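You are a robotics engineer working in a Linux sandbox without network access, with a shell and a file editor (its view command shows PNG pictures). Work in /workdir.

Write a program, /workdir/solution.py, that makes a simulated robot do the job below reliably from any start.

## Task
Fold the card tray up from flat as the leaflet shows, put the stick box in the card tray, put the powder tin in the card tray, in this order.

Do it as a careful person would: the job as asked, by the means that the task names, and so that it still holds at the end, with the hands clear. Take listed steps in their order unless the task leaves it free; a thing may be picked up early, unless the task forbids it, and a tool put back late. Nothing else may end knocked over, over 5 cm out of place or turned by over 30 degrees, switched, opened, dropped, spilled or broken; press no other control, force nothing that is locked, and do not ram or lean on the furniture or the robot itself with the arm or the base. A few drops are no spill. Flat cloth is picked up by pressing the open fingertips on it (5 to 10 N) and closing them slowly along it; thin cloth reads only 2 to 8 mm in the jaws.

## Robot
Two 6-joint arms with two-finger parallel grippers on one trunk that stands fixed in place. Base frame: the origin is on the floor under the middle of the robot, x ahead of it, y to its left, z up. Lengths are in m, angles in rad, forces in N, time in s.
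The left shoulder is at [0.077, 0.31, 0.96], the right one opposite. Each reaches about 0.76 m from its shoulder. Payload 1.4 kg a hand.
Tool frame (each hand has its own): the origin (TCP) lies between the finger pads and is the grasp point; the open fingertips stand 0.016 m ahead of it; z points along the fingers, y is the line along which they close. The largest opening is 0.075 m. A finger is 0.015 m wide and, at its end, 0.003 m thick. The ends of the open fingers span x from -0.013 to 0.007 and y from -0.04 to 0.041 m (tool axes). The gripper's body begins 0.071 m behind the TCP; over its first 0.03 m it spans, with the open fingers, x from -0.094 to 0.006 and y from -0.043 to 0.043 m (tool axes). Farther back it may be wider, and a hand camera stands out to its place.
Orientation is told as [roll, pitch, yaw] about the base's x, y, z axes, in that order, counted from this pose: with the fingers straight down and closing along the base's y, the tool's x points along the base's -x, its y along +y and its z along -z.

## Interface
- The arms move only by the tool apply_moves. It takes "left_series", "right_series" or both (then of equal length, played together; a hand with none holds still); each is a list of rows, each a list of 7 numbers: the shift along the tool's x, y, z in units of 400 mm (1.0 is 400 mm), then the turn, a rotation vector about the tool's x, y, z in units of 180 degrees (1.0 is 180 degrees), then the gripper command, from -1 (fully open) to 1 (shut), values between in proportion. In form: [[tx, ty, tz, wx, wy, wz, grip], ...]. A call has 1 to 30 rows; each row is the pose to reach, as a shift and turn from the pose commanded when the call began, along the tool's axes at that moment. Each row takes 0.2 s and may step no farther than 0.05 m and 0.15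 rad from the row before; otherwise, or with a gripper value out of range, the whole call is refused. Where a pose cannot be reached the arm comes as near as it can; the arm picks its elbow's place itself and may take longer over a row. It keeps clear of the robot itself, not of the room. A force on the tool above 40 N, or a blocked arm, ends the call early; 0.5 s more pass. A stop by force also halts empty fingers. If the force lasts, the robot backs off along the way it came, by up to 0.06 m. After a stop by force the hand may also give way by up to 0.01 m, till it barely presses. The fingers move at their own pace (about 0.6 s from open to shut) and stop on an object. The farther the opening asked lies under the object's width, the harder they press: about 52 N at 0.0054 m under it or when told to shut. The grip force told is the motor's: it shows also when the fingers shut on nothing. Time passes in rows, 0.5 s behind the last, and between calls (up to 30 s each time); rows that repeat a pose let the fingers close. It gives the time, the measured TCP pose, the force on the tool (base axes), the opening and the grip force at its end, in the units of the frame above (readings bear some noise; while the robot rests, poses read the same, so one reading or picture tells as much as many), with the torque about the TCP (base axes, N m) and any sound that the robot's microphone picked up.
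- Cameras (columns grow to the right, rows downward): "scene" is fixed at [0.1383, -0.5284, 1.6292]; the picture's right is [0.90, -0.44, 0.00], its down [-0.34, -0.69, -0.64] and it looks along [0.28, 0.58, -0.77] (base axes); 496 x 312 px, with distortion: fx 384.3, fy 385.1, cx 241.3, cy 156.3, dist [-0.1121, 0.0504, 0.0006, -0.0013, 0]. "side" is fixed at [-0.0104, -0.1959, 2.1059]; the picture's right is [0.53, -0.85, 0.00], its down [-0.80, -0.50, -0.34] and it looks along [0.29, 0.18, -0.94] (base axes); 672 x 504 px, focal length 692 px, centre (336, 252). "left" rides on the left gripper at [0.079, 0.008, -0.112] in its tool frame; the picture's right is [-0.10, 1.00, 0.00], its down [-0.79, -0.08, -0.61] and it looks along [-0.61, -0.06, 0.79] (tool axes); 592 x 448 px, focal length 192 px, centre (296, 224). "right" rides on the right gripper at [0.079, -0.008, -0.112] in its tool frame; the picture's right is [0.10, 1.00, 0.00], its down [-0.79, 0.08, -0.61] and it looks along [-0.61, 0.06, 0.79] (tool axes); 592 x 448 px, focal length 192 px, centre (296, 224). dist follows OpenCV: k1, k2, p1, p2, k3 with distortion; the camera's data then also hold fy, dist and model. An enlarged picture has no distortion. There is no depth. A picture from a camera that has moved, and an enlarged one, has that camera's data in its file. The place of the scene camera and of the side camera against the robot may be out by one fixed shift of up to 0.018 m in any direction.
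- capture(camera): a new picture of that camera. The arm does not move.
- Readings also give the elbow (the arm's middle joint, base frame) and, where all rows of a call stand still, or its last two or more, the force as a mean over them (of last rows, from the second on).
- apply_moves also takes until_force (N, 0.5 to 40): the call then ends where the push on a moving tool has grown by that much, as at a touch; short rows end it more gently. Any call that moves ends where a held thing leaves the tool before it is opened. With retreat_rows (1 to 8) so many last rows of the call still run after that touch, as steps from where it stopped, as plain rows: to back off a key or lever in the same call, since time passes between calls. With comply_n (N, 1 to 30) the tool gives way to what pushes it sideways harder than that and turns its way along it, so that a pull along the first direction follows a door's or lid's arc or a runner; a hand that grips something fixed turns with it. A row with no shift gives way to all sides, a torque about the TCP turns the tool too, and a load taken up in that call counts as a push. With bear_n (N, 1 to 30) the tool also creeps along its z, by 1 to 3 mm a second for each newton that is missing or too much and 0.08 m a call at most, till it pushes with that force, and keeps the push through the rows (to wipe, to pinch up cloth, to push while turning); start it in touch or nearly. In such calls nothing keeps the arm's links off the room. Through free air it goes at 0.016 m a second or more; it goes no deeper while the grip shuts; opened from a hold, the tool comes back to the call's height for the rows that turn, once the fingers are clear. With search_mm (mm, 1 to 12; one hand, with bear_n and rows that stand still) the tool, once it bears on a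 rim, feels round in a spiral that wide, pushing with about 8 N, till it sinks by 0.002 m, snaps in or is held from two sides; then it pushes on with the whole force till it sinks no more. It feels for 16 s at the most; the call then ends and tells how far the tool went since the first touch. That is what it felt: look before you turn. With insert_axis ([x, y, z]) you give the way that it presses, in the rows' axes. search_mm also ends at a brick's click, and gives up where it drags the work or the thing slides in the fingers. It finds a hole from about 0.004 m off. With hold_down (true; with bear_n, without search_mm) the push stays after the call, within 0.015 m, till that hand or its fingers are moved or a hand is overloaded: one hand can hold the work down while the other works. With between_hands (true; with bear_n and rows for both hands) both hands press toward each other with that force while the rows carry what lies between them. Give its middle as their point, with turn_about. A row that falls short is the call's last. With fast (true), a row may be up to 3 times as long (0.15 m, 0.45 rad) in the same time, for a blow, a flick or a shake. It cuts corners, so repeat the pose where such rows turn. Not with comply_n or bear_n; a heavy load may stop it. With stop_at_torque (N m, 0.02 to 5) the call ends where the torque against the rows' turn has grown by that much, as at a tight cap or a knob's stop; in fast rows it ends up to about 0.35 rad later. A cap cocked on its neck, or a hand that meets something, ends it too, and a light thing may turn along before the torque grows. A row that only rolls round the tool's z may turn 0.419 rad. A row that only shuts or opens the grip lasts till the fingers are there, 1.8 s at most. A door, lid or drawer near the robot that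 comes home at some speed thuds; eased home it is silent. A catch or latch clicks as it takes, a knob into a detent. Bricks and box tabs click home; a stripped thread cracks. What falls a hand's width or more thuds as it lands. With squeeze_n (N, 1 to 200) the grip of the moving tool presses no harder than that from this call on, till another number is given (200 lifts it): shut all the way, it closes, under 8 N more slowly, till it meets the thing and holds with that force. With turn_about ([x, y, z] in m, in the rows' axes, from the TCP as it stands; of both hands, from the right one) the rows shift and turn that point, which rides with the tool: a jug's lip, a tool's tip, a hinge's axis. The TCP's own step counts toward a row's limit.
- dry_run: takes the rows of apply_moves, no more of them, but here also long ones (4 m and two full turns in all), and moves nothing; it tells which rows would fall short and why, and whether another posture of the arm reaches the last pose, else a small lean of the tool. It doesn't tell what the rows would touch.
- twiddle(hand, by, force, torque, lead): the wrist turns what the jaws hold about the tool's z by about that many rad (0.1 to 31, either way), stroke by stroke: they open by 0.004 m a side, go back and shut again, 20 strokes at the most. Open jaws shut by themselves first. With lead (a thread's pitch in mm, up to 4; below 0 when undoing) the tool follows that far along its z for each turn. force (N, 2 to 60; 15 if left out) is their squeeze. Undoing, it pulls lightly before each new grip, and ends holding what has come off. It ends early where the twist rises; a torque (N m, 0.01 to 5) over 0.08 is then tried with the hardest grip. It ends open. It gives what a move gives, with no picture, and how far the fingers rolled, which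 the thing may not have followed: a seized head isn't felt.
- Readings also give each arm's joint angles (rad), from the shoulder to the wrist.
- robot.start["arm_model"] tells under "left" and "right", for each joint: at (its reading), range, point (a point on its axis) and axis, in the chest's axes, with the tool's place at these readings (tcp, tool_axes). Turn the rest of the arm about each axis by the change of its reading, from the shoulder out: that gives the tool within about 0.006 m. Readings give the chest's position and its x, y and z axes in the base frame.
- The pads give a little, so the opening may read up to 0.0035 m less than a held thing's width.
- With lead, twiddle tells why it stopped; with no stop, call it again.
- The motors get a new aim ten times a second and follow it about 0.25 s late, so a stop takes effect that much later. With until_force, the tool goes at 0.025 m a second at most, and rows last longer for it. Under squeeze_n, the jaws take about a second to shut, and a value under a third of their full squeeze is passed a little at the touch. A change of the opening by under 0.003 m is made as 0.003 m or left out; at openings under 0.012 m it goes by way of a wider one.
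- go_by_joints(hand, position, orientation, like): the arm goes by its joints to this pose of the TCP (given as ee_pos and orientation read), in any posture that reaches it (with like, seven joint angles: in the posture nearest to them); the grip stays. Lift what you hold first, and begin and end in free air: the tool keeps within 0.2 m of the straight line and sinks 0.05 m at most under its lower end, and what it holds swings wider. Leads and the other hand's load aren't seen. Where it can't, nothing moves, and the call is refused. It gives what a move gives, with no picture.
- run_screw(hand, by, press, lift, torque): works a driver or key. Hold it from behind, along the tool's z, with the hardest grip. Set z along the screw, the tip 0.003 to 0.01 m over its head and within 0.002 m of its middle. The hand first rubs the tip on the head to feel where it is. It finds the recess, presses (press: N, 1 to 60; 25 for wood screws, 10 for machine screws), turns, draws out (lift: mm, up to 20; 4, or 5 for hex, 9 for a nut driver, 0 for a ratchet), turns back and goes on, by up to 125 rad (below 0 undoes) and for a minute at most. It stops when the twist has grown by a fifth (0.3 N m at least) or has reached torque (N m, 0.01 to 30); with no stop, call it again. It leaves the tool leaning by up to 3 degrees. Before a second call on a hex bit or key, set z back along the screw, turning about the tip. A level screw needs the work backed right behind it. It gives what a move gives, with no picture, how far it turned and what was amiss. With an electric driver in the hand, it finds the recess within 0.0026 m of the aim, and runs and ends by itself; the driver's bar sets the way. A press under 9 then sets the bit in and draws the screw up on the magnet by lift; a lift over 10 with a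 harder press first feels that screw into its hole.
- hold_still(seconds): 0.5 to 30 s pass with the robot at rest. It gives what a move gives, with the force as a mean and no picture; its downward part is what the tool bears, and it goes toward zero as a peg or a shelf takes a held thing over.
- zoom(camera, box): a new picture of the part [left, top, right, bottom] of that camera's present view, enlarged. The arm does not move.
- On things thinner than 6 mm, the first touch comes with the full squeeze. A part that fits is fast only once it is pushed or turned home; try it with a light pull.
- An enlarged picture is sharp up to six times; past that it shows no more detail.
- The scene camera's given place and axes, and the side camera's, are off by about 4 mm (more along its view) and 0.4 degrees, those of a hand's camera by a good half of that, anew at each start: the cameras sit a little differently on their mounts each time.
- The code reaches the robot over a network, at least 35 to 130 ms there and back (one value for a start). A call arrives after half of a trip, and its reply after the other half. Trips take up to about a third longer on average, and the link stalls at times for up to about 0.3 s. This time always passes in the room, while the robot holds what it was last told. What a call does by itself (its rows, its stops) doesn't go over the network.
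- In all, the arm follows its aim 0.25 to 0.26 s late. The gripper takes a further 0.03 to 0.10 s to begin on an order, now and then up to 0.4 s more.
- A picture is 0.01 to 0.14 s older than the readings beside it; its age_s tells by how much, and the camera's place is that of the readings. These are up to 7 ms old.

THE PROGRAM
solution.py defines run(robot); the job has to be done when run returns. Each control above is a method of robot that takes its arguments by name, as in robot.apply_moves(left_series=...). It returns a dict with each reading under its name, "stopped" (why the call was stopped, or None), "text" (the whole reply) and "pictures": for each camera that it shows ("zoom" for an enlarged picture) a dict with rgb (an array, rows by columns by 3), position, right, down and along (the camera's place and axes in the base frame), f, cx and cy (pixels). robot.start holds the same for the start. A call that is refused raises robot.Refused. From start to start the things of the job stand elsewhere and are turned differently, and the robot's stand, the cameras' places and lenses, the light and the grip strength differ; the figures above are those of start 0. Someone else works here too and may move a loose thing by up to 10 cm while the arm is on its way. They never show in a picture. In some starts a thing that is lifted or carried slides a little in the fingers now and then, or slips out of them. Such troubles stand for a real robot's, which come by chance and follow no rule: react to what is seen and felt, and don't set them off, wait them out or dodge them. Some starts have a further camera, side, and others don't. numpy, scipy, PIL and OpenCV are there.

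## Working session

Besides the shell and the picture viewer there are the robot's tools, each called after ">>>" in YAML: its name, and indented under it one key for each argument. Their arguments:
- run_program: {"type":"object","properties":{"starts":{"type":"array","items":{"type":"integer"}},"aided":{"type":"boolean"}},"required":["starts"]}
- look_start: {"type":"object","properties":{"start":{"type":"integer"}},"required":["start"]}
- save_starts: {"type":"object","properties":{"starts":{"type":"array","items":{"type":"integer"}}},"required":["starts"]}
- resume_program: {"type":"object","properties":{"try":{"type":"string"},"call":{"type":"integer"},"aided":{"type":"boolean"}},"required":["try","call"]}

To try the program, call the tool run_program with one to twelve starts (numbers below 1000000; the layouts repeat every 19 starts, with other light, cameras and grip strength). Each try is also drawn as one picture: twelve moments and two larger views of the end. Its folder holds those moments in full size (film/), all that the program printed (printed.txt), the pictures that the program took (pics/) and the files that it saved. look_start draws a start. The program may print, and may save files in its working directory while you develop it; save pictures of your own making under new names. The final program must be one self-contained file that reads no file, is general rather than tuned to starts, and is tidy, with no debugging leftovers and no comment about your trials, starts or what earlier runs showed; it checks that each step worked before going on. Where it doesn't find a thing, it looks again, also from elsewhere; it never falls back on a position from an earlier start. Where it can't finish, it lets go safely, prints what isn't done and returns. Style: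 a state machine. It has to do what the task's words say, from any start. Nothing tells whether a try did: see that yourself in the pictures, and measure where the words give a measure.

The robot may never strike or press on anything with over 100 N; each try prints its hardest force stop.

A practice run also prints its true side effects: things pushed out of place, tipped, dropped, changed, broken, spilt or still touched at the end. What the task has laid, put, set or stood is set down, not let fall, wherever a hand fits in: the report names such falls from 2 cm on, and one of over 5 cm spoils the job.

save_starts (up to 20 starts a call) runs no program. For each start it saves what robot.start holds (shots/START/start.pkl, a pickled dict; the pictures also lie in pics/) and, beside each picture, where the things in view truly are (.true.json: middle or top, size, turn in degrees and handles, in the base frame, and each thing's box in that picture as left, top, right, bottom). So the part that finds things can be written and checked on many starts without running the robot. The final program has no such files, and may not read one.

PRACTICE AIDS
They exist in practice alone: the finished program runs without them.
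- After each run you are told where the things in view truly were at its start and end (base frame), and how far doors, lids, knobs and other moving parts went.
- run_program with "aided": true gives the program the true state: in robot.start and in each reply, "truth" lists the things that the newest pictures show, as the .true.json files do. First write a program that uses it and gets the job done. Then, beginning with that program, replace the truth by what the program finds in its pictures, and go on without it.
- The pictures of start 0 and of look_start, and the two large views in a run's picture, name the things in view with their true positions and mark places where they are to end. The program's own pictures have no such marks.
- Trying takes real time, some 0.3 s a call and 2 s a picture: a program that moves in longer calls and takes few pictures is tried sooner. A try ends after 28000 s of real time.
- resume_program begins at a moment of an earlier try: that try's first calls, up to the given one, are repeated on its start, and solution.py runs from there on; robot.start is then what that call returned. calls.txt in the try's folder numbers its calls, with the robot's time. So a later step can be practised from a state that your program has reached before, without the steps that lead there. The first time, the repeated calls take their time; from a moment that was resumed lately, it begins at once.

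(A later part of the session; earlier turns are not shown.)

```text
truly, at the start (base frame, m): card tray middle [0.306, -0.031, 0.734], turned 88.0 degrees; stick box middle [0.438, 0.179, 0.744], turned -53.0 degrees; card tray inside top [0.302, -0.031, 0.736], turned 88.0 degrees; powder tin middle [0.386, -0.413, 0.755], turned 52.0 degrees; card tray left wall top middle [0.3, -0.201, 0.734], turned to 0.0 degrees (shut 90.0, open 0.0); card tray left inner wall middle [0.298, -0.233, 0.734], turned to 0.0 degrees (shut 90.0, open 0.0); card tray left outer wall middle [0.301, -0.169, 0.734], turned to 0.0 degrees (shut 90.0, open 0.0); card tray left front ear middle [0.395, -0.17, 0.734], turned to 0.0 degrees (shut 90.0, open 0.0); card tray left back ear middle [0.207, -0.162, 0.734], turned to 0.0 degrees (shut 90.0, open 0.0); card tray front wall middle [0.402, -0.035, 0.734], turned to 0.0 degrees (shut 90.0, open 0.0); card tray back wall middle [0.211, -0.028, 0.734], turned to 0.0 degrees (shut 90.0, open 0.0); leaflet middle [0.614, -0.071, 0.866], turned -98.0 degrees; card tray right inner wall middle [0.314, 0.17, 0.734], turned to 0.0 degrees (shut 90.0, open 0.0); card tray right outer wall middle [0.312, 0.106, 0.734], turned to 0.0 degrees (shut 90.0, open 0.0); card tray right front ear middle [0.406, 0.099, 0.734], turned to 0.0 degrees (shut 90.0, open 0.0); card tray right wall top middle [0.313, 0.138, 0.734], turned to 0.0 degrees (shut 90.0, open 0.0)
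truly, at the end (base frame, m): card tray middle [0.353, -0.035, 0.734], turned 81.0 degrees; stick box middle [0.353, -0.001, 0.747], turned -98.0 degrees; card tray inside top [0.349, -0.034, 0.736], turned 81.0 degrees; powder tin middle [0.34, -0.094, 0.758], turned 133.0 degrees; card tray left wall top middle [0.337, -0.139, 0.793], turned to 88.8 degrees (shut 90.0, open 0.0); card tray left outer wall middle [0.337, -0.142, 0.764], turned to 89.5 degrees (shut 90.0, open 0.0); card tray left back ear middle [0.3, -0.133, 0.763], turned to 89.6 degrees (shut 90.0, open 0.0); card tray left inner wall middle [0.338, -0.135, 0.764], turned to 90.5 degrees (shut 90.0, open 0.0); card tray left front ear middle [0.373, -0.144, 0.762], turned to 89.6 degrees (shut 90.0, open 0.0); card tray right wall top middle [0.369, 0.069, 0.793], turned to 89.0 degrees (shut 90.0, open 0.0); card tray right back ear middle [0.332, 0.075, 0.763], turned to 89.6 degrees (shut 90.0, open 0.0); card tray right outer wall middle [0.369, 0.072, 0.764], turned to 89.5 degrees (shut 90.0, open 0.0); card tray right inner wall middle [0.368, 0.065, 0.764], turned to 90.3 degrees (shut 90.0, open 0.0); card tray right front ear middle [0.405, 0.063, 0.762], turned to 89.6 degrees (shut 90.0, open 0.0); card tray back wall middle [0.287, -0.025, 0.764], turned to 89.4 degrees (shut 90.0, open 0.0); card tray front wall middle [0.419, -0.045, 0.764], turned to 90.2 degrees (shut 90.0, open 0.0)
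truly, parts that move: card tray left wall top turns from 90 (shut) to 0 (open) degrees: 0 at the start, 0 to 99.3 on the way, 88.8 at the end; card tray left inner wall turns from 90 (shut) to 0 (open) degrees: 0 at the start, 0 to 111.5 on the way, 90.5 at the end; card tray left outer wall turns from 90 (shut) to 0 (open) degrees: 0 at the start, 0 to 90.6 on the way, 89.5 at the end; card tray left front ear turns from 90 (shut) to 0 (open) degrees: 0 at the start, -27.9 to 153.5 on the way, 89.6 at the end; card tray left back ear turns from 90 (shut) to 0 (open) degrees: 0 at the start, -12 to 152.6 on the way, 89.6 at the end; card tray front wall turns from 90 (shut) to 0 (open) degrees: 0 at the start, 0 to 146.7 on the way, 90.2 at the end; card tray back wall turns from 90 (shut) to 0 (open) degrees: 0 at the start, 0 to 140.5 on the way, 89.4 at the end; card tray right inner wall turns from 90 (shut) to 0 (open) degrees: 0 at the start, 0 to 108 on the way, 90.3 at the end
Done.

start 117: the program ran to its end; ended at 1026 s after 422 calls; force stops 0; side effects: none; picture: runs/086_start117/film.png
truly, at the start (base frame, m): card tray middle [0.46, 0.101, 0.735], turned 109.0 degrees; stick box middle [0.355, 0.411, 0.744], turned 151.0 degrees; card tray inside top [0.457, 0.1, 0.736], turned 109.0 degrees; powder tin middle [0.58, -0.147, 0.755], turned 63.0 degrees; card tray right back ear middle [0.328, 0.198, 0.735], turned to 0.0 degrees (shut 90.0, open 0.0); card tray right inner wall middle [0.395, 0.292, 0.735], turned to 0.0 degrees (shut 90.0, open 0.0); card tray right wall top middle [0.406, 0.262, 0.735], turned to 0.0 degrees (shut 90.0, open 0.0); card tray right outer wall middle [0.416, 0.231, 0.735], turned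 to 0.0 degrees (shut 90.0, open 0.0); card tray back wall middle [0.37, 0.07, 0.735], turned to 0.0 degrees (shut 90.0, open 0.0); card tray right front ear middle [0.506, 0.259, 0.735], turned to 0.0 degrees (shut 90.0, open 0.0); card tray front wall middle [0.551, 0.132, 0.735], turned to 0.0 degrees (shut 90.0, open 0.0); card tray left back ear middle [0.415, -0.057, 0.735], turned to 0.0 degrees (shut 90.0, open 0.0); card tray left outer wall middle [0.505, -0.029, 0.735], turned to 0.0 degrees (shut 90.0, open 0.0)
truly, at the end (base frame, m): card tray middle [0.402, -0.021, 0.735], turned 94.0 degrees; stick box middle [0.397, 0.007, 0.747], turned 94.0 degrees; card tray inside top [0.398, -0.021, 0.736], turned 94.0 degrees; powder tin middle [0.403, -0.086, 0.758], turned 160.0 degrees; card tray left wall top middle [0.41, -0.126, 0.793], turned to 87.8 degrees (shut 90.0, open 0.0); card tray left back ear middle [0.373, -0.128, 0.763], turned to 89.6 degrees (shut 90.0, open 0.0); card tray left outer wall middle [0.41, -0.129, 0.764], turned to 89.5 degrees (shut 90.0, open 0.0); card tray left inner wall middle [0.409, -0.122, 0.765], turned to 91.5 degrees (shut 90.0, open 0.0); card tray right wall top middle [0.395, 0.084, 0.793], turned to 89.0 degrees (shut 90.0, open 0.0); card tray right back ear middle [0.359, 0.081, 0.763], turned to 89.6 degrees (shut 90.0, open 0.0); card tray left front ear middle [0.446, -0.123, 0.763], turned to 89.6 degrees (shut 90.0, open 0.0); card tray right outer wall middle [0.395, 0.087, 0.764], turned to 89.5 degrees (shut 90.0, open 0.0); card tray right inner wall middle [0.396, 0.08, 0.764], turned to 90.2 degrees (shut 90.0, open 0.0); card tray back wall middle [0.336, -0.025, 0.764], turned to 89.9 degrees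 (shut 90.0, open 0.0); card tray front wall middle [0.469, -0.016, 0.764], turned to 89.4 degrees (shut 90.0, open 0.0)
truly, parts that move: card tray right back ear turns from 90 (shut) to 0 (open) degrees: 0 at the start, -22.7 to 149.4 on the way, 89.6 at the end; card tray right inner wall turns from 90 (shut) to 0 (open) degrees: 0 at the start, 0 to 107.2 on the way, 90.2 at the end; card tray right wall top turns from 90 (shut) to 0 (open) degrees: 0 at the start, 0 to 99.9 on the way, 89 at the end; card tray right outer wall turns from 90 (shut) to 0 (open) degrees: 0 at the start, 0 to 90.5 on the way, 89.5 at the end; card tray back wall turns from 90 (shut) to 0 (open) degrees: 0 at the start, 0 to 144.4 on the way, 89.9 at the end; card tray right front ear turns from 90 (shut) to 0 (open) degrees: 0 at the start, -13 to 150.7 on the way, 89.6 at the end; card tray front wall turns from 90 (shut) to 0 (open) degrees: 0 at the start, 0 to 141 on the way, 89.4 at the end; card tray left back ear turns from 90 (shut) to 0 (open) degrees: 0 at the start, -22.7 to 150.6 on the way, 89.6 at the end
Done.

start 118: the program ran to its end; ended at 1119 s after 458 calls; force stops 0; side effects: none; picture: runs/086_start118/film.png
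truly, at the start (base frame, m): card tray middle [0.451, 0.072, 0.734], turned -66.0 degrees; stick box middle [0.415, 0.391, 0.743], turned 8.0 degrees; card tray inside top [0.454, 0.074, 0.735], turned -66.0 degrees; powder tin middle [0.582, -0.193, 0.754], turned 118.0 degrees; card tray left front ear middle [0.309, 0.157, 0.734], turned to 0.0 degrees (shut 90.0, open 0.0); card tray left wall top middle [0.381, 0.227, 0.734], turned to 0.0 degrees (shut 90.0, open 0.0); card tray left outer wall middle [0.394, 0.198, 0.734], turned to 0.0 degrees (shut 90.0, open 0.0); card tray left inner wall middle [0.368, 0.256, 0.734], turned to 0.0 degrees (shut 90.0, open 0.0); card tray front wall middle [0.363, 0.033, 0.734], turned to 0.0 degrees (shut 90.0, open 0.0); card tray left back ear middle [0.481, 0.234, 0.734], turned to 0.0 degrees (shut 90.0, open 0.0); card tray back wall middle [0.538, 0.112, 0.734], turned to 0.0 degrees (shut 90.0, open 0.0); card tray right front ear middle [0.42, -0.089, 0.734], turned to 0.0 degrees (shut 90.0, open 0.0); card tray right outer wall middle [0.507, -0.053, 0.734], turned to 0.0 degrees (shut 90.0, open 0.0); card tray right wall top middle [0.52, -0.083, 0.734], turned to 0.0 degrees (shut 90.0, open 0.0)
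truly, at the end (base frame, m): card tray middle [0.37, -0.016, 0.734], turned -89.0 degrees; stick box middle [0.366, 0.009, 0.746], turned -89.0 degrees; card tray inside top [0.374, -0.016, 0.735], turned -89.0 degrees; powder tin middle [0.364, -0.086, 0.757], turned -151.0 degrees; card tray right wall top middle [0.371, -0.122, 0.792], turned to 88.0 degrees (shut 90.0, open 0.0); card tray right front ear middle [0.334, -0.122, 0.761], turned to 89.6 degrees (shut 90.0, open 0.0); card tray right outer wall middle [0.371, -0.125, 0.763], turned to 89.5 degrees (shut 90.0, open 0.0); card tray right inner wall middle [0.371, -0.118, 0.763], turned to 91.3 degrees (shut 90.0, open 0.0); card tray left wall top middle [0.369, 0.089, 0.792], turned to 86.7 degrees (shut 90.0, open 0.0); card tray right back ear middle [0.408, -0.121, 0.762], turned to 89.6 degrees (shut 90.0, open 0.0); card tray left front ear middle [0.332, 0.088, 0.761], turned to 89.6 degrees (shut 90.0, open 0.0); card tray left outer wall middle [0.369, 0.092, 0.763], turned to 89.5 degrees (shut 90.0, open 0.0); card tray left inner wall middle [0.369, 0.085, 0.764], turned to 92.6 degrees (shut 90.0, open 0.0); card tray left back ear middle [0.406, 0.089, 0.762], turned to 89.6 degrees (shut 90.0, open 0.0); card tray front wall middle [0.303, -0.017, 0.763], turned to 90.1 degrees (shut 90.0, open 0.0); card tray back wall middle [0.436, -0.016, 0.763], turned to 89.8 degrees (shut 90.0, open 0.0)
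truly, parts that move: card tray left front ear turns from 90 (shut) to 0 (open) degrees: 0 at the start, -27.9 to 152 on the way, 89.6 at the end; card tray left wall top turns from 90 (shut) to 0 (open) degrees: 0 at the start, 0 to 99.6 on the way, 86.7 at the end; card tray left outer wall turns from 90 (shut) to 0 (open) degrees: 0 at the start, 0 to 90.5 on the way, 89.5 at the end; card tray left inner wall turns from 90 (shut) to 0 (open) degrees: 0 at the start, -0.1 to 111.8 on the way, 92.6 at the end; card tray front wall turns from 90 (shut) to 0 (open) degrees: 0 at the start, 0 to 146.9 on the way, 90.1 at the end; card tray left back ear turns from 90 (shut) to 0 (open) degrees: 0 at the start, -13.7 to 156 on the way, 89.6 at the end; card tray back wall turns from 90 (shut) to 0 (open) degrees: 0 at the start, 0 to 141.3 on the way, 89.8 at the end; card tray right front ear turns from 90 (shut) to 0 (open) degrees: 0 at the start, -27.9 to 151.2 on the way, 89.6 at the end
Done.

start 119: the program ran to its end; ended at 1018 s after 415 calls; force stops 0; side effects: none; picture: runs/086_start119/film.png
truly, at the start (base frame, m): card tray middle [0.373, -0.013, 0.739], turned -64.0 degrees; stick box middle [0.359, 0.296, 0.749], turned 16.0 degrees; card tray inside top [0.376, -0.011, 0.741], turned -64.0 degrees; powder tin middle [0.518, -0.302, 0.76], turned -42.0 degrees; card tray left outer wall middle [0.312, 0.111, 0.739], turned to 0.0 degrees (shut 90.0, open 0.0); card tray left wall top middle [0.298, 0.14, 0.739], turned to 0.0 degrees (shut 90.0, open 0.0); card tray left inner wall middle [0.284, 0.169, 0.739], turned to 0.0 degrees (shut 90.0, open 0.0); card tray left back ear middle [0.398, 0.15, 0.739],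 turned to 0.0 degrees (shut 90.0, open 0.0); card tray left front ear middle [0.229, 0.067, 0.739], turned to 0.0 degrees (shut 90.0, open 0.0); card tray back wall middle [0.459, 0.029, 0.739], turned to 0.0 degrees (shut 90.0, open 0.0); card tray front wall middle [0.287, -0.055, 0.739], turned to 0.0 degrees (shut 90.0, open 0.0); card tray right outer wall middle [0.433, -0.136, 0.739], turned to 0.0 degrees (shut 90.0, open 0.0); card tray right back ear middle [0.516, -0.092, 0.739], turned to 0.0 degrees (shut 90.0, open 0.0); card tray right front ear middle [0.347, -0.175, 0.739], turned to 0.0 degrees (shut 90.0, open 0.0); leaflet middle [0.664, 0.018, 0.871], turned -78.0 degrees; card tray right wall top middle [0.447, -0.165, 0.739], turned to 0.0 degrees (shut 90.0, open 0.0)
truly, at the end (base frame, m): card tray middle [0.378, -0.045, 0.739], turned -88.0 degrees; stick box middle [0.375, -0.019, 0.752], turned -88.0 degrees; card tray inside top [0.382, -0.045, 0.741], turned -88.0 degrees; powder tin middle [0.377, -0.108, 0.763], turned 20.0 degrees; card tray right wall top middle [0.382, -0.15, 0.798], turned to 89.2 degrees (shut 90.0, open 0.0); card tray right front ear middle [0.345, -0.151, 0.767], turned to 89.6 degrees (shut 90.0, open 0.0); card tray right outer wall middle [0.382, -0.153, 0.769], turned to 89.5 degrees (shut 90.0, open 0.0); card tray right inner wall middle [0.382, -0.146, 0.769], turned to 90.1 degrees (shut 90.0, open 0.0); card tray right back ear middle [0.418, -0.149, 0.767], turned to 89.6 degrees (shut 90.0, open 0.0); card tray left wall top middle [0.373, 0.06, 0.798], turned to 87.4 degrees (shut 90.0, open 0.0); card tray left front ear middle [0.337, 0.059, 0.767], turned to 89.6 degrees (shut 90.0, open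 0.0); card tray left outer wall middle [0.373, 0.064, 0.769], turned to 89.5 degrees (shut 90.0, open 0.0); card tray front wall middle [0.311, -0.047, 0.769], turned to 90.0 degrees (shut 90.0, open 0.0); card tray left inner wall middle [0.374, 0.056, 0.769], turned to 91.9 degrees (shut 90.0, open 0.0); card tray left back ear middle [0.41, 0.062, 0.767], turned to 89.6 degrees (shut 90.0, open 0.0); card tray back wall middle [0.444, -0.042, 0.769], turned to 90.1 degrees (shut 90.0, open 0.0)
truly, parts that move: card tray left outer wall turns from 90 (shut) to 0 (open) degrees: 0 at the start, 0 to 90.5 on the way, 89.5 at the end; card tray left wall top turns from 90 (shut) to 0 (open) degrees: 0 at the start, 0 to 99.8 on the way, 87.4 at the end; card tray left inner wall turns from 90 (shut) to 0 (open) degrees: 0 at the start, 0 to 111.8 on the way, 91.9 at the end; card tray left back ear turns from 90 (shut) to 0 (open) degrees: 0 at the start, -22.1 to 148.8 on the way, 89.6 at the end; card tray left front ear turns from 90 (shut) to 0 (open) degrees: 0 at the start, -11.5 to 151.2 on the way, 89.6 at the end; card tray back wall turns from 90 (shut) to 0 (open) degrees: 0 at the start, 0 to 144.2 on the way, 90.1 at the end; card tray front wall turns from 90 (shut) to 0 (open) degrees: 0 at the start, 0 to 140.3 on the way, 90 at the end; card tray right outer wall turns from 90 (shut) to 0 (open) degrees: 0 at the start, 0 to 91.2 on the way, 89.5 at the end
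Done.

start 120: the program ran to its end; ended at 1094 s after 437 calls; force stops 0; side effects: none; picture: runs/086_start120/film.png
truly, at the start (base frame, m): card tray middle [0.492, 0.069, 0.732], turned -60.0 degrees; stick box middle [0.353, 0.342, 0.741], turned 81.0 degrees; card tray inside top [0.495, 0.071, 0.733], turned -60.0 degrees; powder tin middle [0.71, -0.207, 0.752], turned -148.0 degrees; card tray left front ear middle [0.343, 0.139, 0.732], turned to 0.0 degrees (shut 90.0, open 0.0); card tray left wall top middle [0.407, 0.216, 0.732], turned to 0.0 degrees (shut 90.0, open 0.0); card tray left inner wall middle [0.391, 0.244, 0.732], turned to 0.0 degrees (shut 90.0, open 0.0); card tray left outer wall middle [0.423, 0.188, 0.732], turned to 0.0 degrees (shut 90.0, open 0.0); card tray left back ear middle [0.506, 0.233, 0.732], turned to 0.0 degrees (shut 90.0, open 0.0); card tray front wall middle [0.409, 0.021, 0.732], turned to 0.0 degrees (shut 90.0, open 0.0); card tray back wall middle [0.575, 0.117, 0.732], turned to 0.0 degrees (shut 90.0, open 0.0); card tray right front ear middle [0.477, -0.095, 0.732], turned to 0.0 degrees (shut 90.0, open 0.0); card tray right outer wall middle [0.56, -0.05, 0.732], turned to 0.0 degrees (shut 90.0, open 0.0); card tray right back ear middle [0.64, -0.001, 0.732], turned to 0.0 degrees (shut 90.0, open 0.0); card tray right wall top middle [0.576, -0.078, 0.732], turned to 0.0 degrees (shut 90.0, open 0.0); card tray right inner wall middle [0.592, -0.106, 0.732], turned to 0.0 degrees (shut 90.0, open 0.0)
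truly, at the end (base frame, m): card tray middle [0.406, -0.019, 0.732], turned -95.0 degrees; stick box middle [0.404, 0.009, 0.744], turned -95.0 degrees; card tray inside top [0.41, -0.019, 0.733], turned -95.0 degrees; powder tin middle [0.4, -0.076, 0.755], turned -61.0 degrees; card tray right wall top middle [0.396, -0.123, 0.79], turned to 88.7 degrees (shut 90.0, open 0.0); card tray right front ear middle [0.359, -0.12, 0.76], turned to 89.6 degrees (shut 90.0, open 0.0); card tray right outer wall middle [0.396, -0.127, 0.761], turned to 89.5 degrees (shut 90.0, open 0.0); card tray right inner wall middle [0.397, -0.12, 0.762], turned to 90.6 degrees (shut 90.0, open 0.0); card tray right back ear middle [0.433, -0.127, 0.76], turned to 89.6 degrees (shut 90.0, open 0.0); card tray left front ear middle [0.378, 0.089, 0.76], turned to 89.6 degrees (shut 90.0, open 0.0); card tray left wall top middle [0.415, 0.086, 0.79], turned to 88.0 degrees (shut 90.0, open 0.0); card tray left outer wall middle [0.415, 0.09, 0.761], turned to 89.5 degrees (shut 90.0, open 0.0); card tray left inner wall middle [0.414, 0.082, 0.762], turned to 91.3 degrees (shut 90.0, open 0.0); card tray left back ear middle [0.451, 0.083, 0.76], turned to 89.6 degrees (shut 90.0, open 0.0); card tray front wall middle [0.339, -0.013, 0.761], turned to 89.4 degrees (shut 90.0, open 0.0); card tray back wall middle [0.472, -0.024, 0.761], turned to 90.4 degrees (shut 90.0, open 0.0)
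truly, parts that move: card tray left front ear turns from 90 (shut) to 0 (open) degrees: 0 at the start, -25.5 to 150.2 on the way, 89.6 at the end; card tray left wall top turns from 90 (shut) to 0 (open) degrees: 0 at the start, 0 to 99.8 on the way, 88 at the end; card tray left inner wall turns from 90 (shut) to 0 (open) degrees: 0 at the start, 0 to 110 on the way, 91.3 at the end; card tray left outer wall turns from 90 (shut) to 0 (open) degrees: 0 at the start, 0 to 90.5 on the way, 89.5 at the end; card tray left back ear turns from 90 (shut) to 0 (open) degrees: 0 at the start, -12.4 to 152.6 on the way, 89.6 at the end; card tray front wall turns from 90 (shut) to 0 (open) degrees: 0 at the start, 0 to 145.4 on the way, 89.4 at the end; card tray back wall turns from 90 (shut) to 0 (open) degrees: 0 at the start, -0.1 to 140.7 on the way, 90.4 at the end; card tray right front ear turns from 90 (shut) to 0 (open) degrees: 0 at the start, -25.5 to 149.6 on the way, 89.6 at the end
Done.

start 121: the program ran to its end; ended at 1024 s after 420 calls; force stops 0; side effects: none; picture: runs/086_start121/film.png
truly, at the start (base frame, m): card tray middle [0.443, 0.148, 0.746], turned -69.0 degrees; stick box middle [0.489, 0.469, 0.756], turned 175.0 degrees; card tray inside top [0.447, 0.149, 0.748], turned -69.0 degrees; powder tin middle [0.569, -0.133, 0.767], turned -174.0 degrees; card tray left inner wall middle [0.372, 0.337, 0.746], turned to 0.0 degrees (shut 90.0, open 0.0); card tray left wall top middle [0.383, 0.307, 0.746], turned to 0.0 degrees (shut 90.0, open 0.0); card tray left front ear middle [0.307, 0.241, 0.746], turned to 0.0 degrees (shut 90.0, open 0.0); card tray left outer wall middle [0.395, 0.277, 0.746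], turned to 0.0 degrees (shut 90.0, open 0.0); card tray left back ear middle [0.484, 0.307, 0.746], turned to 0.0 degrees (shut 90.0, open 0.0); card tray right front ear middle [0.402, -0.011, 0.746], turned to 0.0 degrees (shut 90.0, open 0.0)
truly, at the end (base frame, m): card tray middle [0.395, -0.01, 0.746], turned -88.0 degrees; stick box middle [0.392, 0.018, 0.759], turned 91.0 degrees; card tray inside top [0.399, -0.009, 0.748], turned -88.0 degrees; powder tin middle [0.392, -0.079, 0.77], turned -111.0 degrees; card tray right wall top middle [0.398, -0.115, 0.804], turned to 88.9 degrees (shut 90.0, open 0.0); card tray right front ear middle [0.361, -0.116, 0.774], turned to 89.6 degrees (shut 90.0, open 0.0); card tray right outer wall middle [0.398, -0.118, 0.776], turned to 89.5 degrees (shut 90.0, open 0.0); card tray left wall top middle [0.392, 0.096, 0.804], turned to 87.8 degrees (shut 90.0, open 0.0); card tray right inner wall middle [0.398, -0.111, 0.776], turned to 90.4 degrees (shut 90.0, open 0.0); card tray left front ear middle [0.355, 0.094, 0.774], turned to 89.6 degrees (shut 90.0, open 0.0); card tray left outer wall middle [0.392, 0.099, 0.776], turned to 89.5 degrees (shut 90.0, open 0.0); card tray left inner wall middle [0.392, 0.092, 0.776], turned to 91.5 degrees (shut 90.0, open 0.0); card tray right back ear middle [0.435, -0.114, 0.774], turned to 89.6 degrees (shut 90.0, open 0.0); card tray left back ear middle [0.428, 0.097, 0.774], turned to 89.6 degrees (shut 90.0, open 0.0); card tray front wall middle [0.328, -0.012, 0.775], turned to 89.4 degrees (shut 90.0, open 0.0); card tray back wall middle [0.461, -0.008, 0.775], turned to 89.7 degrees (shut 90.0, open 0.0)
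truly, parts that move: card tray left inner wall turns from 90 (shut) to 0 (open) degrees: 0 at the start, 0 to 106.3 on the way, 91.5 at the end; card tray left wall top turns from 90 (shut) to 0 (open) degrees: 0 at the start, 0 to 99.8 on the way, 87.8 at the end; card tray left front ear turns from 90 (shut) to 0 (open) degrees: 0 at the start, -13.7 to 148.8 on the way, 89.6 at the end; card tray left outer wall turns from 90 (shut) to 0 (open) degrees: 0 at the start, 0 to 90.5 on the way, 89.5 at the end; card tray left back ear turns from 90 (shut) to 0 (open) degrees: 0 at the start, -21.2 to 149.3 on the way, 89.6 at the end; card tray right front ear turns from 90 (shut) to 0 (open) degrees: 0 at the start, -13.7 to 149.6 on the way, 89.6 at the end; card tray back wall turns from 90 (shut) to 0 (open) degrees: 0 at the start, 0 to 143.9 on the way, 89.7 at the end; card tray front wall turns from 90 (shut) to 0 (open) degrees: 0 at the start, 0 to 141.3 on the way, 89.4 at the end
Done.

start 122: the program ran to its end; ended at 1054 s after 434 calls; force stops 0; side effects: none; picture: runs/086_start122/film.png
truly, at the start (base frame, m): card tray middle [0.491, -0.033, 0.737], turned 119.0 degrees; stick box middle [0.406, 0.322, 0.747], turned 177.0 degrees; card tray inside top [0.488, -0.035, 0.739], turned 119.0 degrees; powder tin middle [0.455, -0.26, 0.758], turned -155.0 degrees; card tray right back ear middle [0.344, 0.039, 0.737], turned to 0.0 degrees (shut 90.0, open 0.0); card tray right inner wall middle [0.394, 0.144, 0.737], turned to 0.0 degrees (shut 90.0, open 0.0); card tray right wall top middle [0.409, 0.116, 0.737], turned to 0.0 degrees (shut 90.0, open 0.0); card tray right outer wall middle [0.425, 0.087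, 0.737], turned to 0.0 degrees (shut 90.0, open 0.0); card tray right front ear middle [0.509, 0.131, 0.737], turned to 0.0 degrees (shut 90.0, open 0.0); card tray back wall middle [0.407, -0.079, 0.737], turned to 0.0 degrees (shut 90.0, open 0.0); card tray front wall middle [0.575, 0.013, 0.737], turned to 0.0 degrees (shut 90.0, open 0.0); card tray left back ear middle [0.474, -0.196, 0.737], turned to 0.0 degrees (shut 90.0, open 0.0); card tray left outer wall middle [0.558, -0.153, 0.737], turned to 0.0 degrees (shut 90.0, open 0.0)
truly, at the end (base frame, m): card tray middle [0.386, -0.024, 0.737], turned 88.0 degrees; stick box middle [0.385, 0.004, 0.75], turned 87.0 degrees; card tray inside top [0.382, -0.024, 0.739], turned 88.0 degrees; powder tin middle [0.378, -0.097, 0.761], turned -67.0 degrees; card tray left wall top middle [0.382, -0.13, 0.796], turned to 87.4 degrees (shut 90.0, open 0.0); card tray left back ear middle [0.345, -0.128, 0.765], turned to 89.6 degrees (shut 90.0, open 0.0); card tray left outer wall middle [0.382, -0.133, 0.767], turned to 89.5 degrees (shut 90.0, open 0.0); card tray left inner wall middle [0.382, -0.126, 0.767], turned to 91.9 degrees (shut 90.0, open 0.0); card tray left front ear middle [0.419, -0.131, 0.766], turned to 89.6 degrees (shut 90.0, open 0.0); card tray right wall top middle [0.39, 0.081, 0.796], turned to 89.7 degrees (shut 90.0, open 0.0); card tray right back ear middle [0.353, 0.082, 0.765], turned to 89.6 degrees (shut 90.0, open 0.0); card tray right outer wall middle [0.39, 0.084, 0.767], turned to 89.5 degrees (shut 90.0, open 0.0); card tray right inner wall middle [0.39, 0.077, 0.767], turned to 89.6 degrees (shut 90.0, open 0.0); card tray right front ear middle [0.427, 0.079, 0.766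], turned to 89.6 degrees (shut 90.0, open 0.0); card tray back wall middle [0.32, -0.022, 0.767], turned to 89.7 degrees (shut 90.0, open 0.0); card tray front wall middle [0.453, -0.027, 0.767], turned to 89.4 degrees (shut 90.0, open 0.0)
truly, parts that move: card tray right back ear turns from 90 (shut) to 0 (open) degrees: 0 at the start, -9.5 to 149.7 on the way, 89.6 at the end; card tray right inner wall turns from 90 (shut) to 0 (open) degrees: 0 at the start, 0 to 107.4 on the way, 89.6 at the end; card tray right wall top turns from 90 (shut) to 0 (open) degrees: 0 at the start, 0 to 99.6 on the way, 89.7 at the end; card tray right outer wall turns from 90 (shut) to 0 (open) degrees: 0 at the start, 0 to 90.5 on the way, 89.5 at the end; card tray right front ear turns from 90 (shut) to 0 (open) degrees: 0 at the start, -13.8 to 150 on the way, 89.6 at the end; card tray back wall turns from 90 (shut) to 0 (open) degrees: 0 at the start, 0 to 139.3 on the way, 89.7 at the end; card tray front wall turns from 90 (shut) to 0 (open) degrees: 0 at the start, 0 to 141.4 on the way, 89.4 at the end; card tray left back ear turns from 90 (shut) to 0 (open) degrees: 0 at the start, -9.5 to 154.3 on the way, 89.6 at the end
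Done.

start 123: the program ran to its end; ended at 189 s after 110 calls; force stops 0; side effects: none; picture: runs/086_start123/film.png
truly, at the start (base frame, m): card tray middle [0.477, -0.064, 0.732], turned -70.0 degrees; stick box middle [0.708, 0.13, 0.741], turned -93.0 degrees; card tray inside top [0.481, -0.062, 0.733], turned -70.0 degrees; powder tin middle [0.517, -0.414, 0.752], turned -40.0 degrees; card tray left inner wall middle [0.407, 0.125, 0.732], turned to 0.0 degrees (shut 90.0, open 0.0); card tray left wall top middle [0.418, 0.095, 0.732], turned to 0.0 degrees (shut 90.0, open 0.0); card tray right front ear middle [0.436, -0.223, 0.732], turned to 0.0 degrees (shut 90.0, open 0.0)
truly, at the end (base frame, m): card tray middle [0.477, -0.064, 0.732], turned -70.0 degrees; stick box middle [0.708, 0.13, 0.741], turned -93.0 degrees; card tray inside top [0.481, -0.062, 0.733], turned -70.0 degrees; powder tin middle [0.517, -0.414, 0.752], turned -40.0 degrees; card tray left inner wall middle [0.407, 0.125, 0.732], turned to 0.0 degrees (shut 90.0, open 0.0); card tray right front ear middle [0.436, -0.223, 0.732], turned to 0.0 degrees (shut 90.0, open 0.0); card tray left wall top middle [0.418, 0.095, 0.732], turned to 0.0 degrees (shut 90.0, open 0.0); card tray right inner wall middle [0.548, -0.253, 0.732], turned to 0.0 degrees (shut 90.0, open 0.0); card tray left back ear middle [0.519, 0.095, 0.732], turned to 0.0 degrees (shut 90.0, open 0.0); card tray right wall top middle [0.537, -0.223, 0.732], turned to 0.0 degrees (shut 90.0, open 0.0); card tray left outer wall middle [0.43, 0.065, 0.732], turned to 0.0 degrees (shut 90.0, open 0.0); card tray right outer wall middle [0.525, -0.193, 0.732], turned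 to 0.0 degrees (shut 90.0, open 0.0); card tray left front ear middle [0.342, 0.03, 0.732], turned to 0.0 degrees (shut 90.0, open 0.0); card tray right back ear middle [0.613, -0.157, 0.732], turned to 0.0 degrees (shut 90.0, open 0.0); card tray front wall middle [0.388, -0.097, 0.732], turned to 0.0 degrees (shut 90.0, open 0.0); card tray back wall middle [0.567, -0.031, 0.732], turned to 0.0 degrees (shut 90.0, open 0.0)
truly, parts that move: card tray left inner wall turns from 90 (shut) to 0 (open) degrees: 0 at the start, 0 to 0 on the way, 0 at the end; card tray left wall top turns from 90 (shut) to 0 (open) degrees: 0 at the start, 0 to 0 on the way, 0 at the end; card tray right front ear turns from 90 (shut) to 0 (open) degrees: 0 at the start, 0 to 0 on the way, 0 at the end; card tray left outer wall turns from 90 (shut) to 0 (open) degrees: 0 at the start, 0 to 0 on the way, 0 at the end; card tray left back ear turns from 90 (shut) to 0 (open) degrees: 0 at the start, 0 to 0 on the way, 0 at the end; card tray left front ear turns from 90 (shut) to 0 (open) degrees: 0 at the start, 0 to 0 on the way, 0 at the end; card tray front wall turns from 90 (shut) to 0 (open) degrees: 0 at the start, 0 to 0 on the way, 0 at the end; card tray back wall turns from 90 (shut) to 0 (open) degrees: 0 at the start, 0 to 0 on the way, 0 at the end
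survey: the box or the tin is not to be seen
survey: the box or the tin is not to be seen
survey: the box or the tin is not to be seen
survey: the box or the tin is not to be seen
survey: the box or the tin is not to be seen
survey: the box or the tin is not to be seen
Not done: the tray is not folded; the stick box is not in the tray; the powder tin is not in the tray

start 124: the program ran to its end; ended at 1095 s after 443 calls; force stops 0; side effects: none; picture: runs/086_start124/film.png
truly, at the start (base frame, m): card tray middle [0.303, 0.166, 0.747], turned -59.0 degrees; stick box middle [0.423, 0.427, 0.756], turned 142.0 degrees; card tray inside top [0.306, 0.168, 0.748], turned -59.0 degrees; powder tin middle [0.46, -0.131, 0.767], turned 161.0 degrees; card tray left inner wall middle [0.2, 0.34, 0.747], turned to 0.0 degrees (shut 90.0, open 0.0); card tray left wall top middle [0.216, 0.312, 0.747], turned to 0.0 degrees (shut 90.0, open 0.0); card tray left back ear middle [0.315, 0.33, 0.747], turned to 0.0 degrees (shut 90.0, open 0.0); card tray left outer wall middle [0.233, 0.285, 0.747], turned to 0.0 degrees (shut 90.0, open 0.0); card tray left front ear middle [0.153, 0.234, 0.747], turned to 0.0 degrees (shut 90.0, open 0.0); card tray right front ear middle [0.291, 0.002, 0.747], turned to 0.0 degrees (shut 90.0, open 0.0); card tray right inner wall middle [0.406, -0.007, 0.747], turned to 0.0 degrees (shut 90.0, open 0.0); card tray back wall middle [0.385, 0.215, 0.747], turned to 0.0 degrees (shut 90.0, open 0.0); card tray right wall top middle [0.39, 0.02, 0.747], turned to 0.0 degrees (shut 90.0, open 0.0)
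truly, at the end (base frame, m): card tray middle [0.358, -0.058, 0.747], turned -73.0 degrees; stick box middle [0.349, -0.031, 0.759], turned 108.0 degrees; card tray inside top [0.362, -0.056, 0.748], turned -73.0 degrees; powder tin middle [0.372, -0.116, 0.77], turned 0.0 degrees; card tray right front ear middle [0.355, -0.169, 0.774], turned to 89.6 degrees (shut 90.0, open 0.0); card tray right wall top middle [0.39, -0.158, 0.805], turned to 87.4 degrees (shut 90.0, open 0.0); card tray right outer wall middle [0.391, -0.161, 0.776], turned to 89.5 degrees (shut 90.0, open 0.0); card tray right inner wall middle [0.388, -0.154, 0.777], turned to 91.9 degrees (shut 90.0, open 0.0); card tray right back ear middle [0.425, -0.147, 0.775], turned to 89.6 degrees (shut 90.0, open 0.0); card tray front wall middle [0.295, -0.077, 0.776], turned to 90.3 degrees (shut 90.0, open 0.0); card tray left wall top middle [0.326, 0.043, 0.805], turned to 88.0 degrees (shut 90.0, open 0.0); card tray left outer wall middle [0.325, 0.046, 0.776], turned to 89.5 degrees (shut 90.0, open 0.0); card tray left back ear middle [0.362, 0.054, 0.775], turned to 89.6 degrees (shut 90.0, open 0.0); card tray left inner wall middle [0.328, 0.039, 0.776], turned to 91.3 degrees (shut 90.0, open 0.0); card tray left front ear middle [0.292, 0.032, 0.774], turned to 89.6 degrees (shut 90.0, open 0.0); leaflet middle [0.57, 0.146, 0.878], turned -76.0 degrees
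truly, parts that move: card tray left inner wall turns from 90 (shut) to 0 (open) degrees: 0 at the start, -1.5 to 112 on the way, 91.3 at the end; card tray left wall top turns from 90 (shut) to 0 (open) degrees: 0 at the start, -1.5 to 99.8 on the way, 88 at the end; card tray left back ear turns from 90 (shut) to 0 (open) degrees: 0 at the start, -13.5 to 152.7 on the way, 89.6 at the end; card tray left outer wall turns from 90 (shut) to 0 (open) degrees: 0 at the start, 0 to 90.5 on the way, 89.5 at the end; card tray left front ear turns from 90 (shut) to 0 (open) degrees: 0 at the start, -27.9 to 146.2 on the way, 89.6 at the end; card tray right front ear turns from 90 (shut) to 0 (open) degrees: 0 at the start, -27.9 to 153.5 on the way, 89.6 at the end; card tray right inner wall turns from 90 (shut) to 0 (open) degrees: 0 at the start, 0 to 109.8 on the way, 91.9 at the end; card tray back wall turns from 90 (shut) to 0 (open) degrees: 0 at the start, 0 to 141.2 on the way, 89.8 at the end
Done.
```

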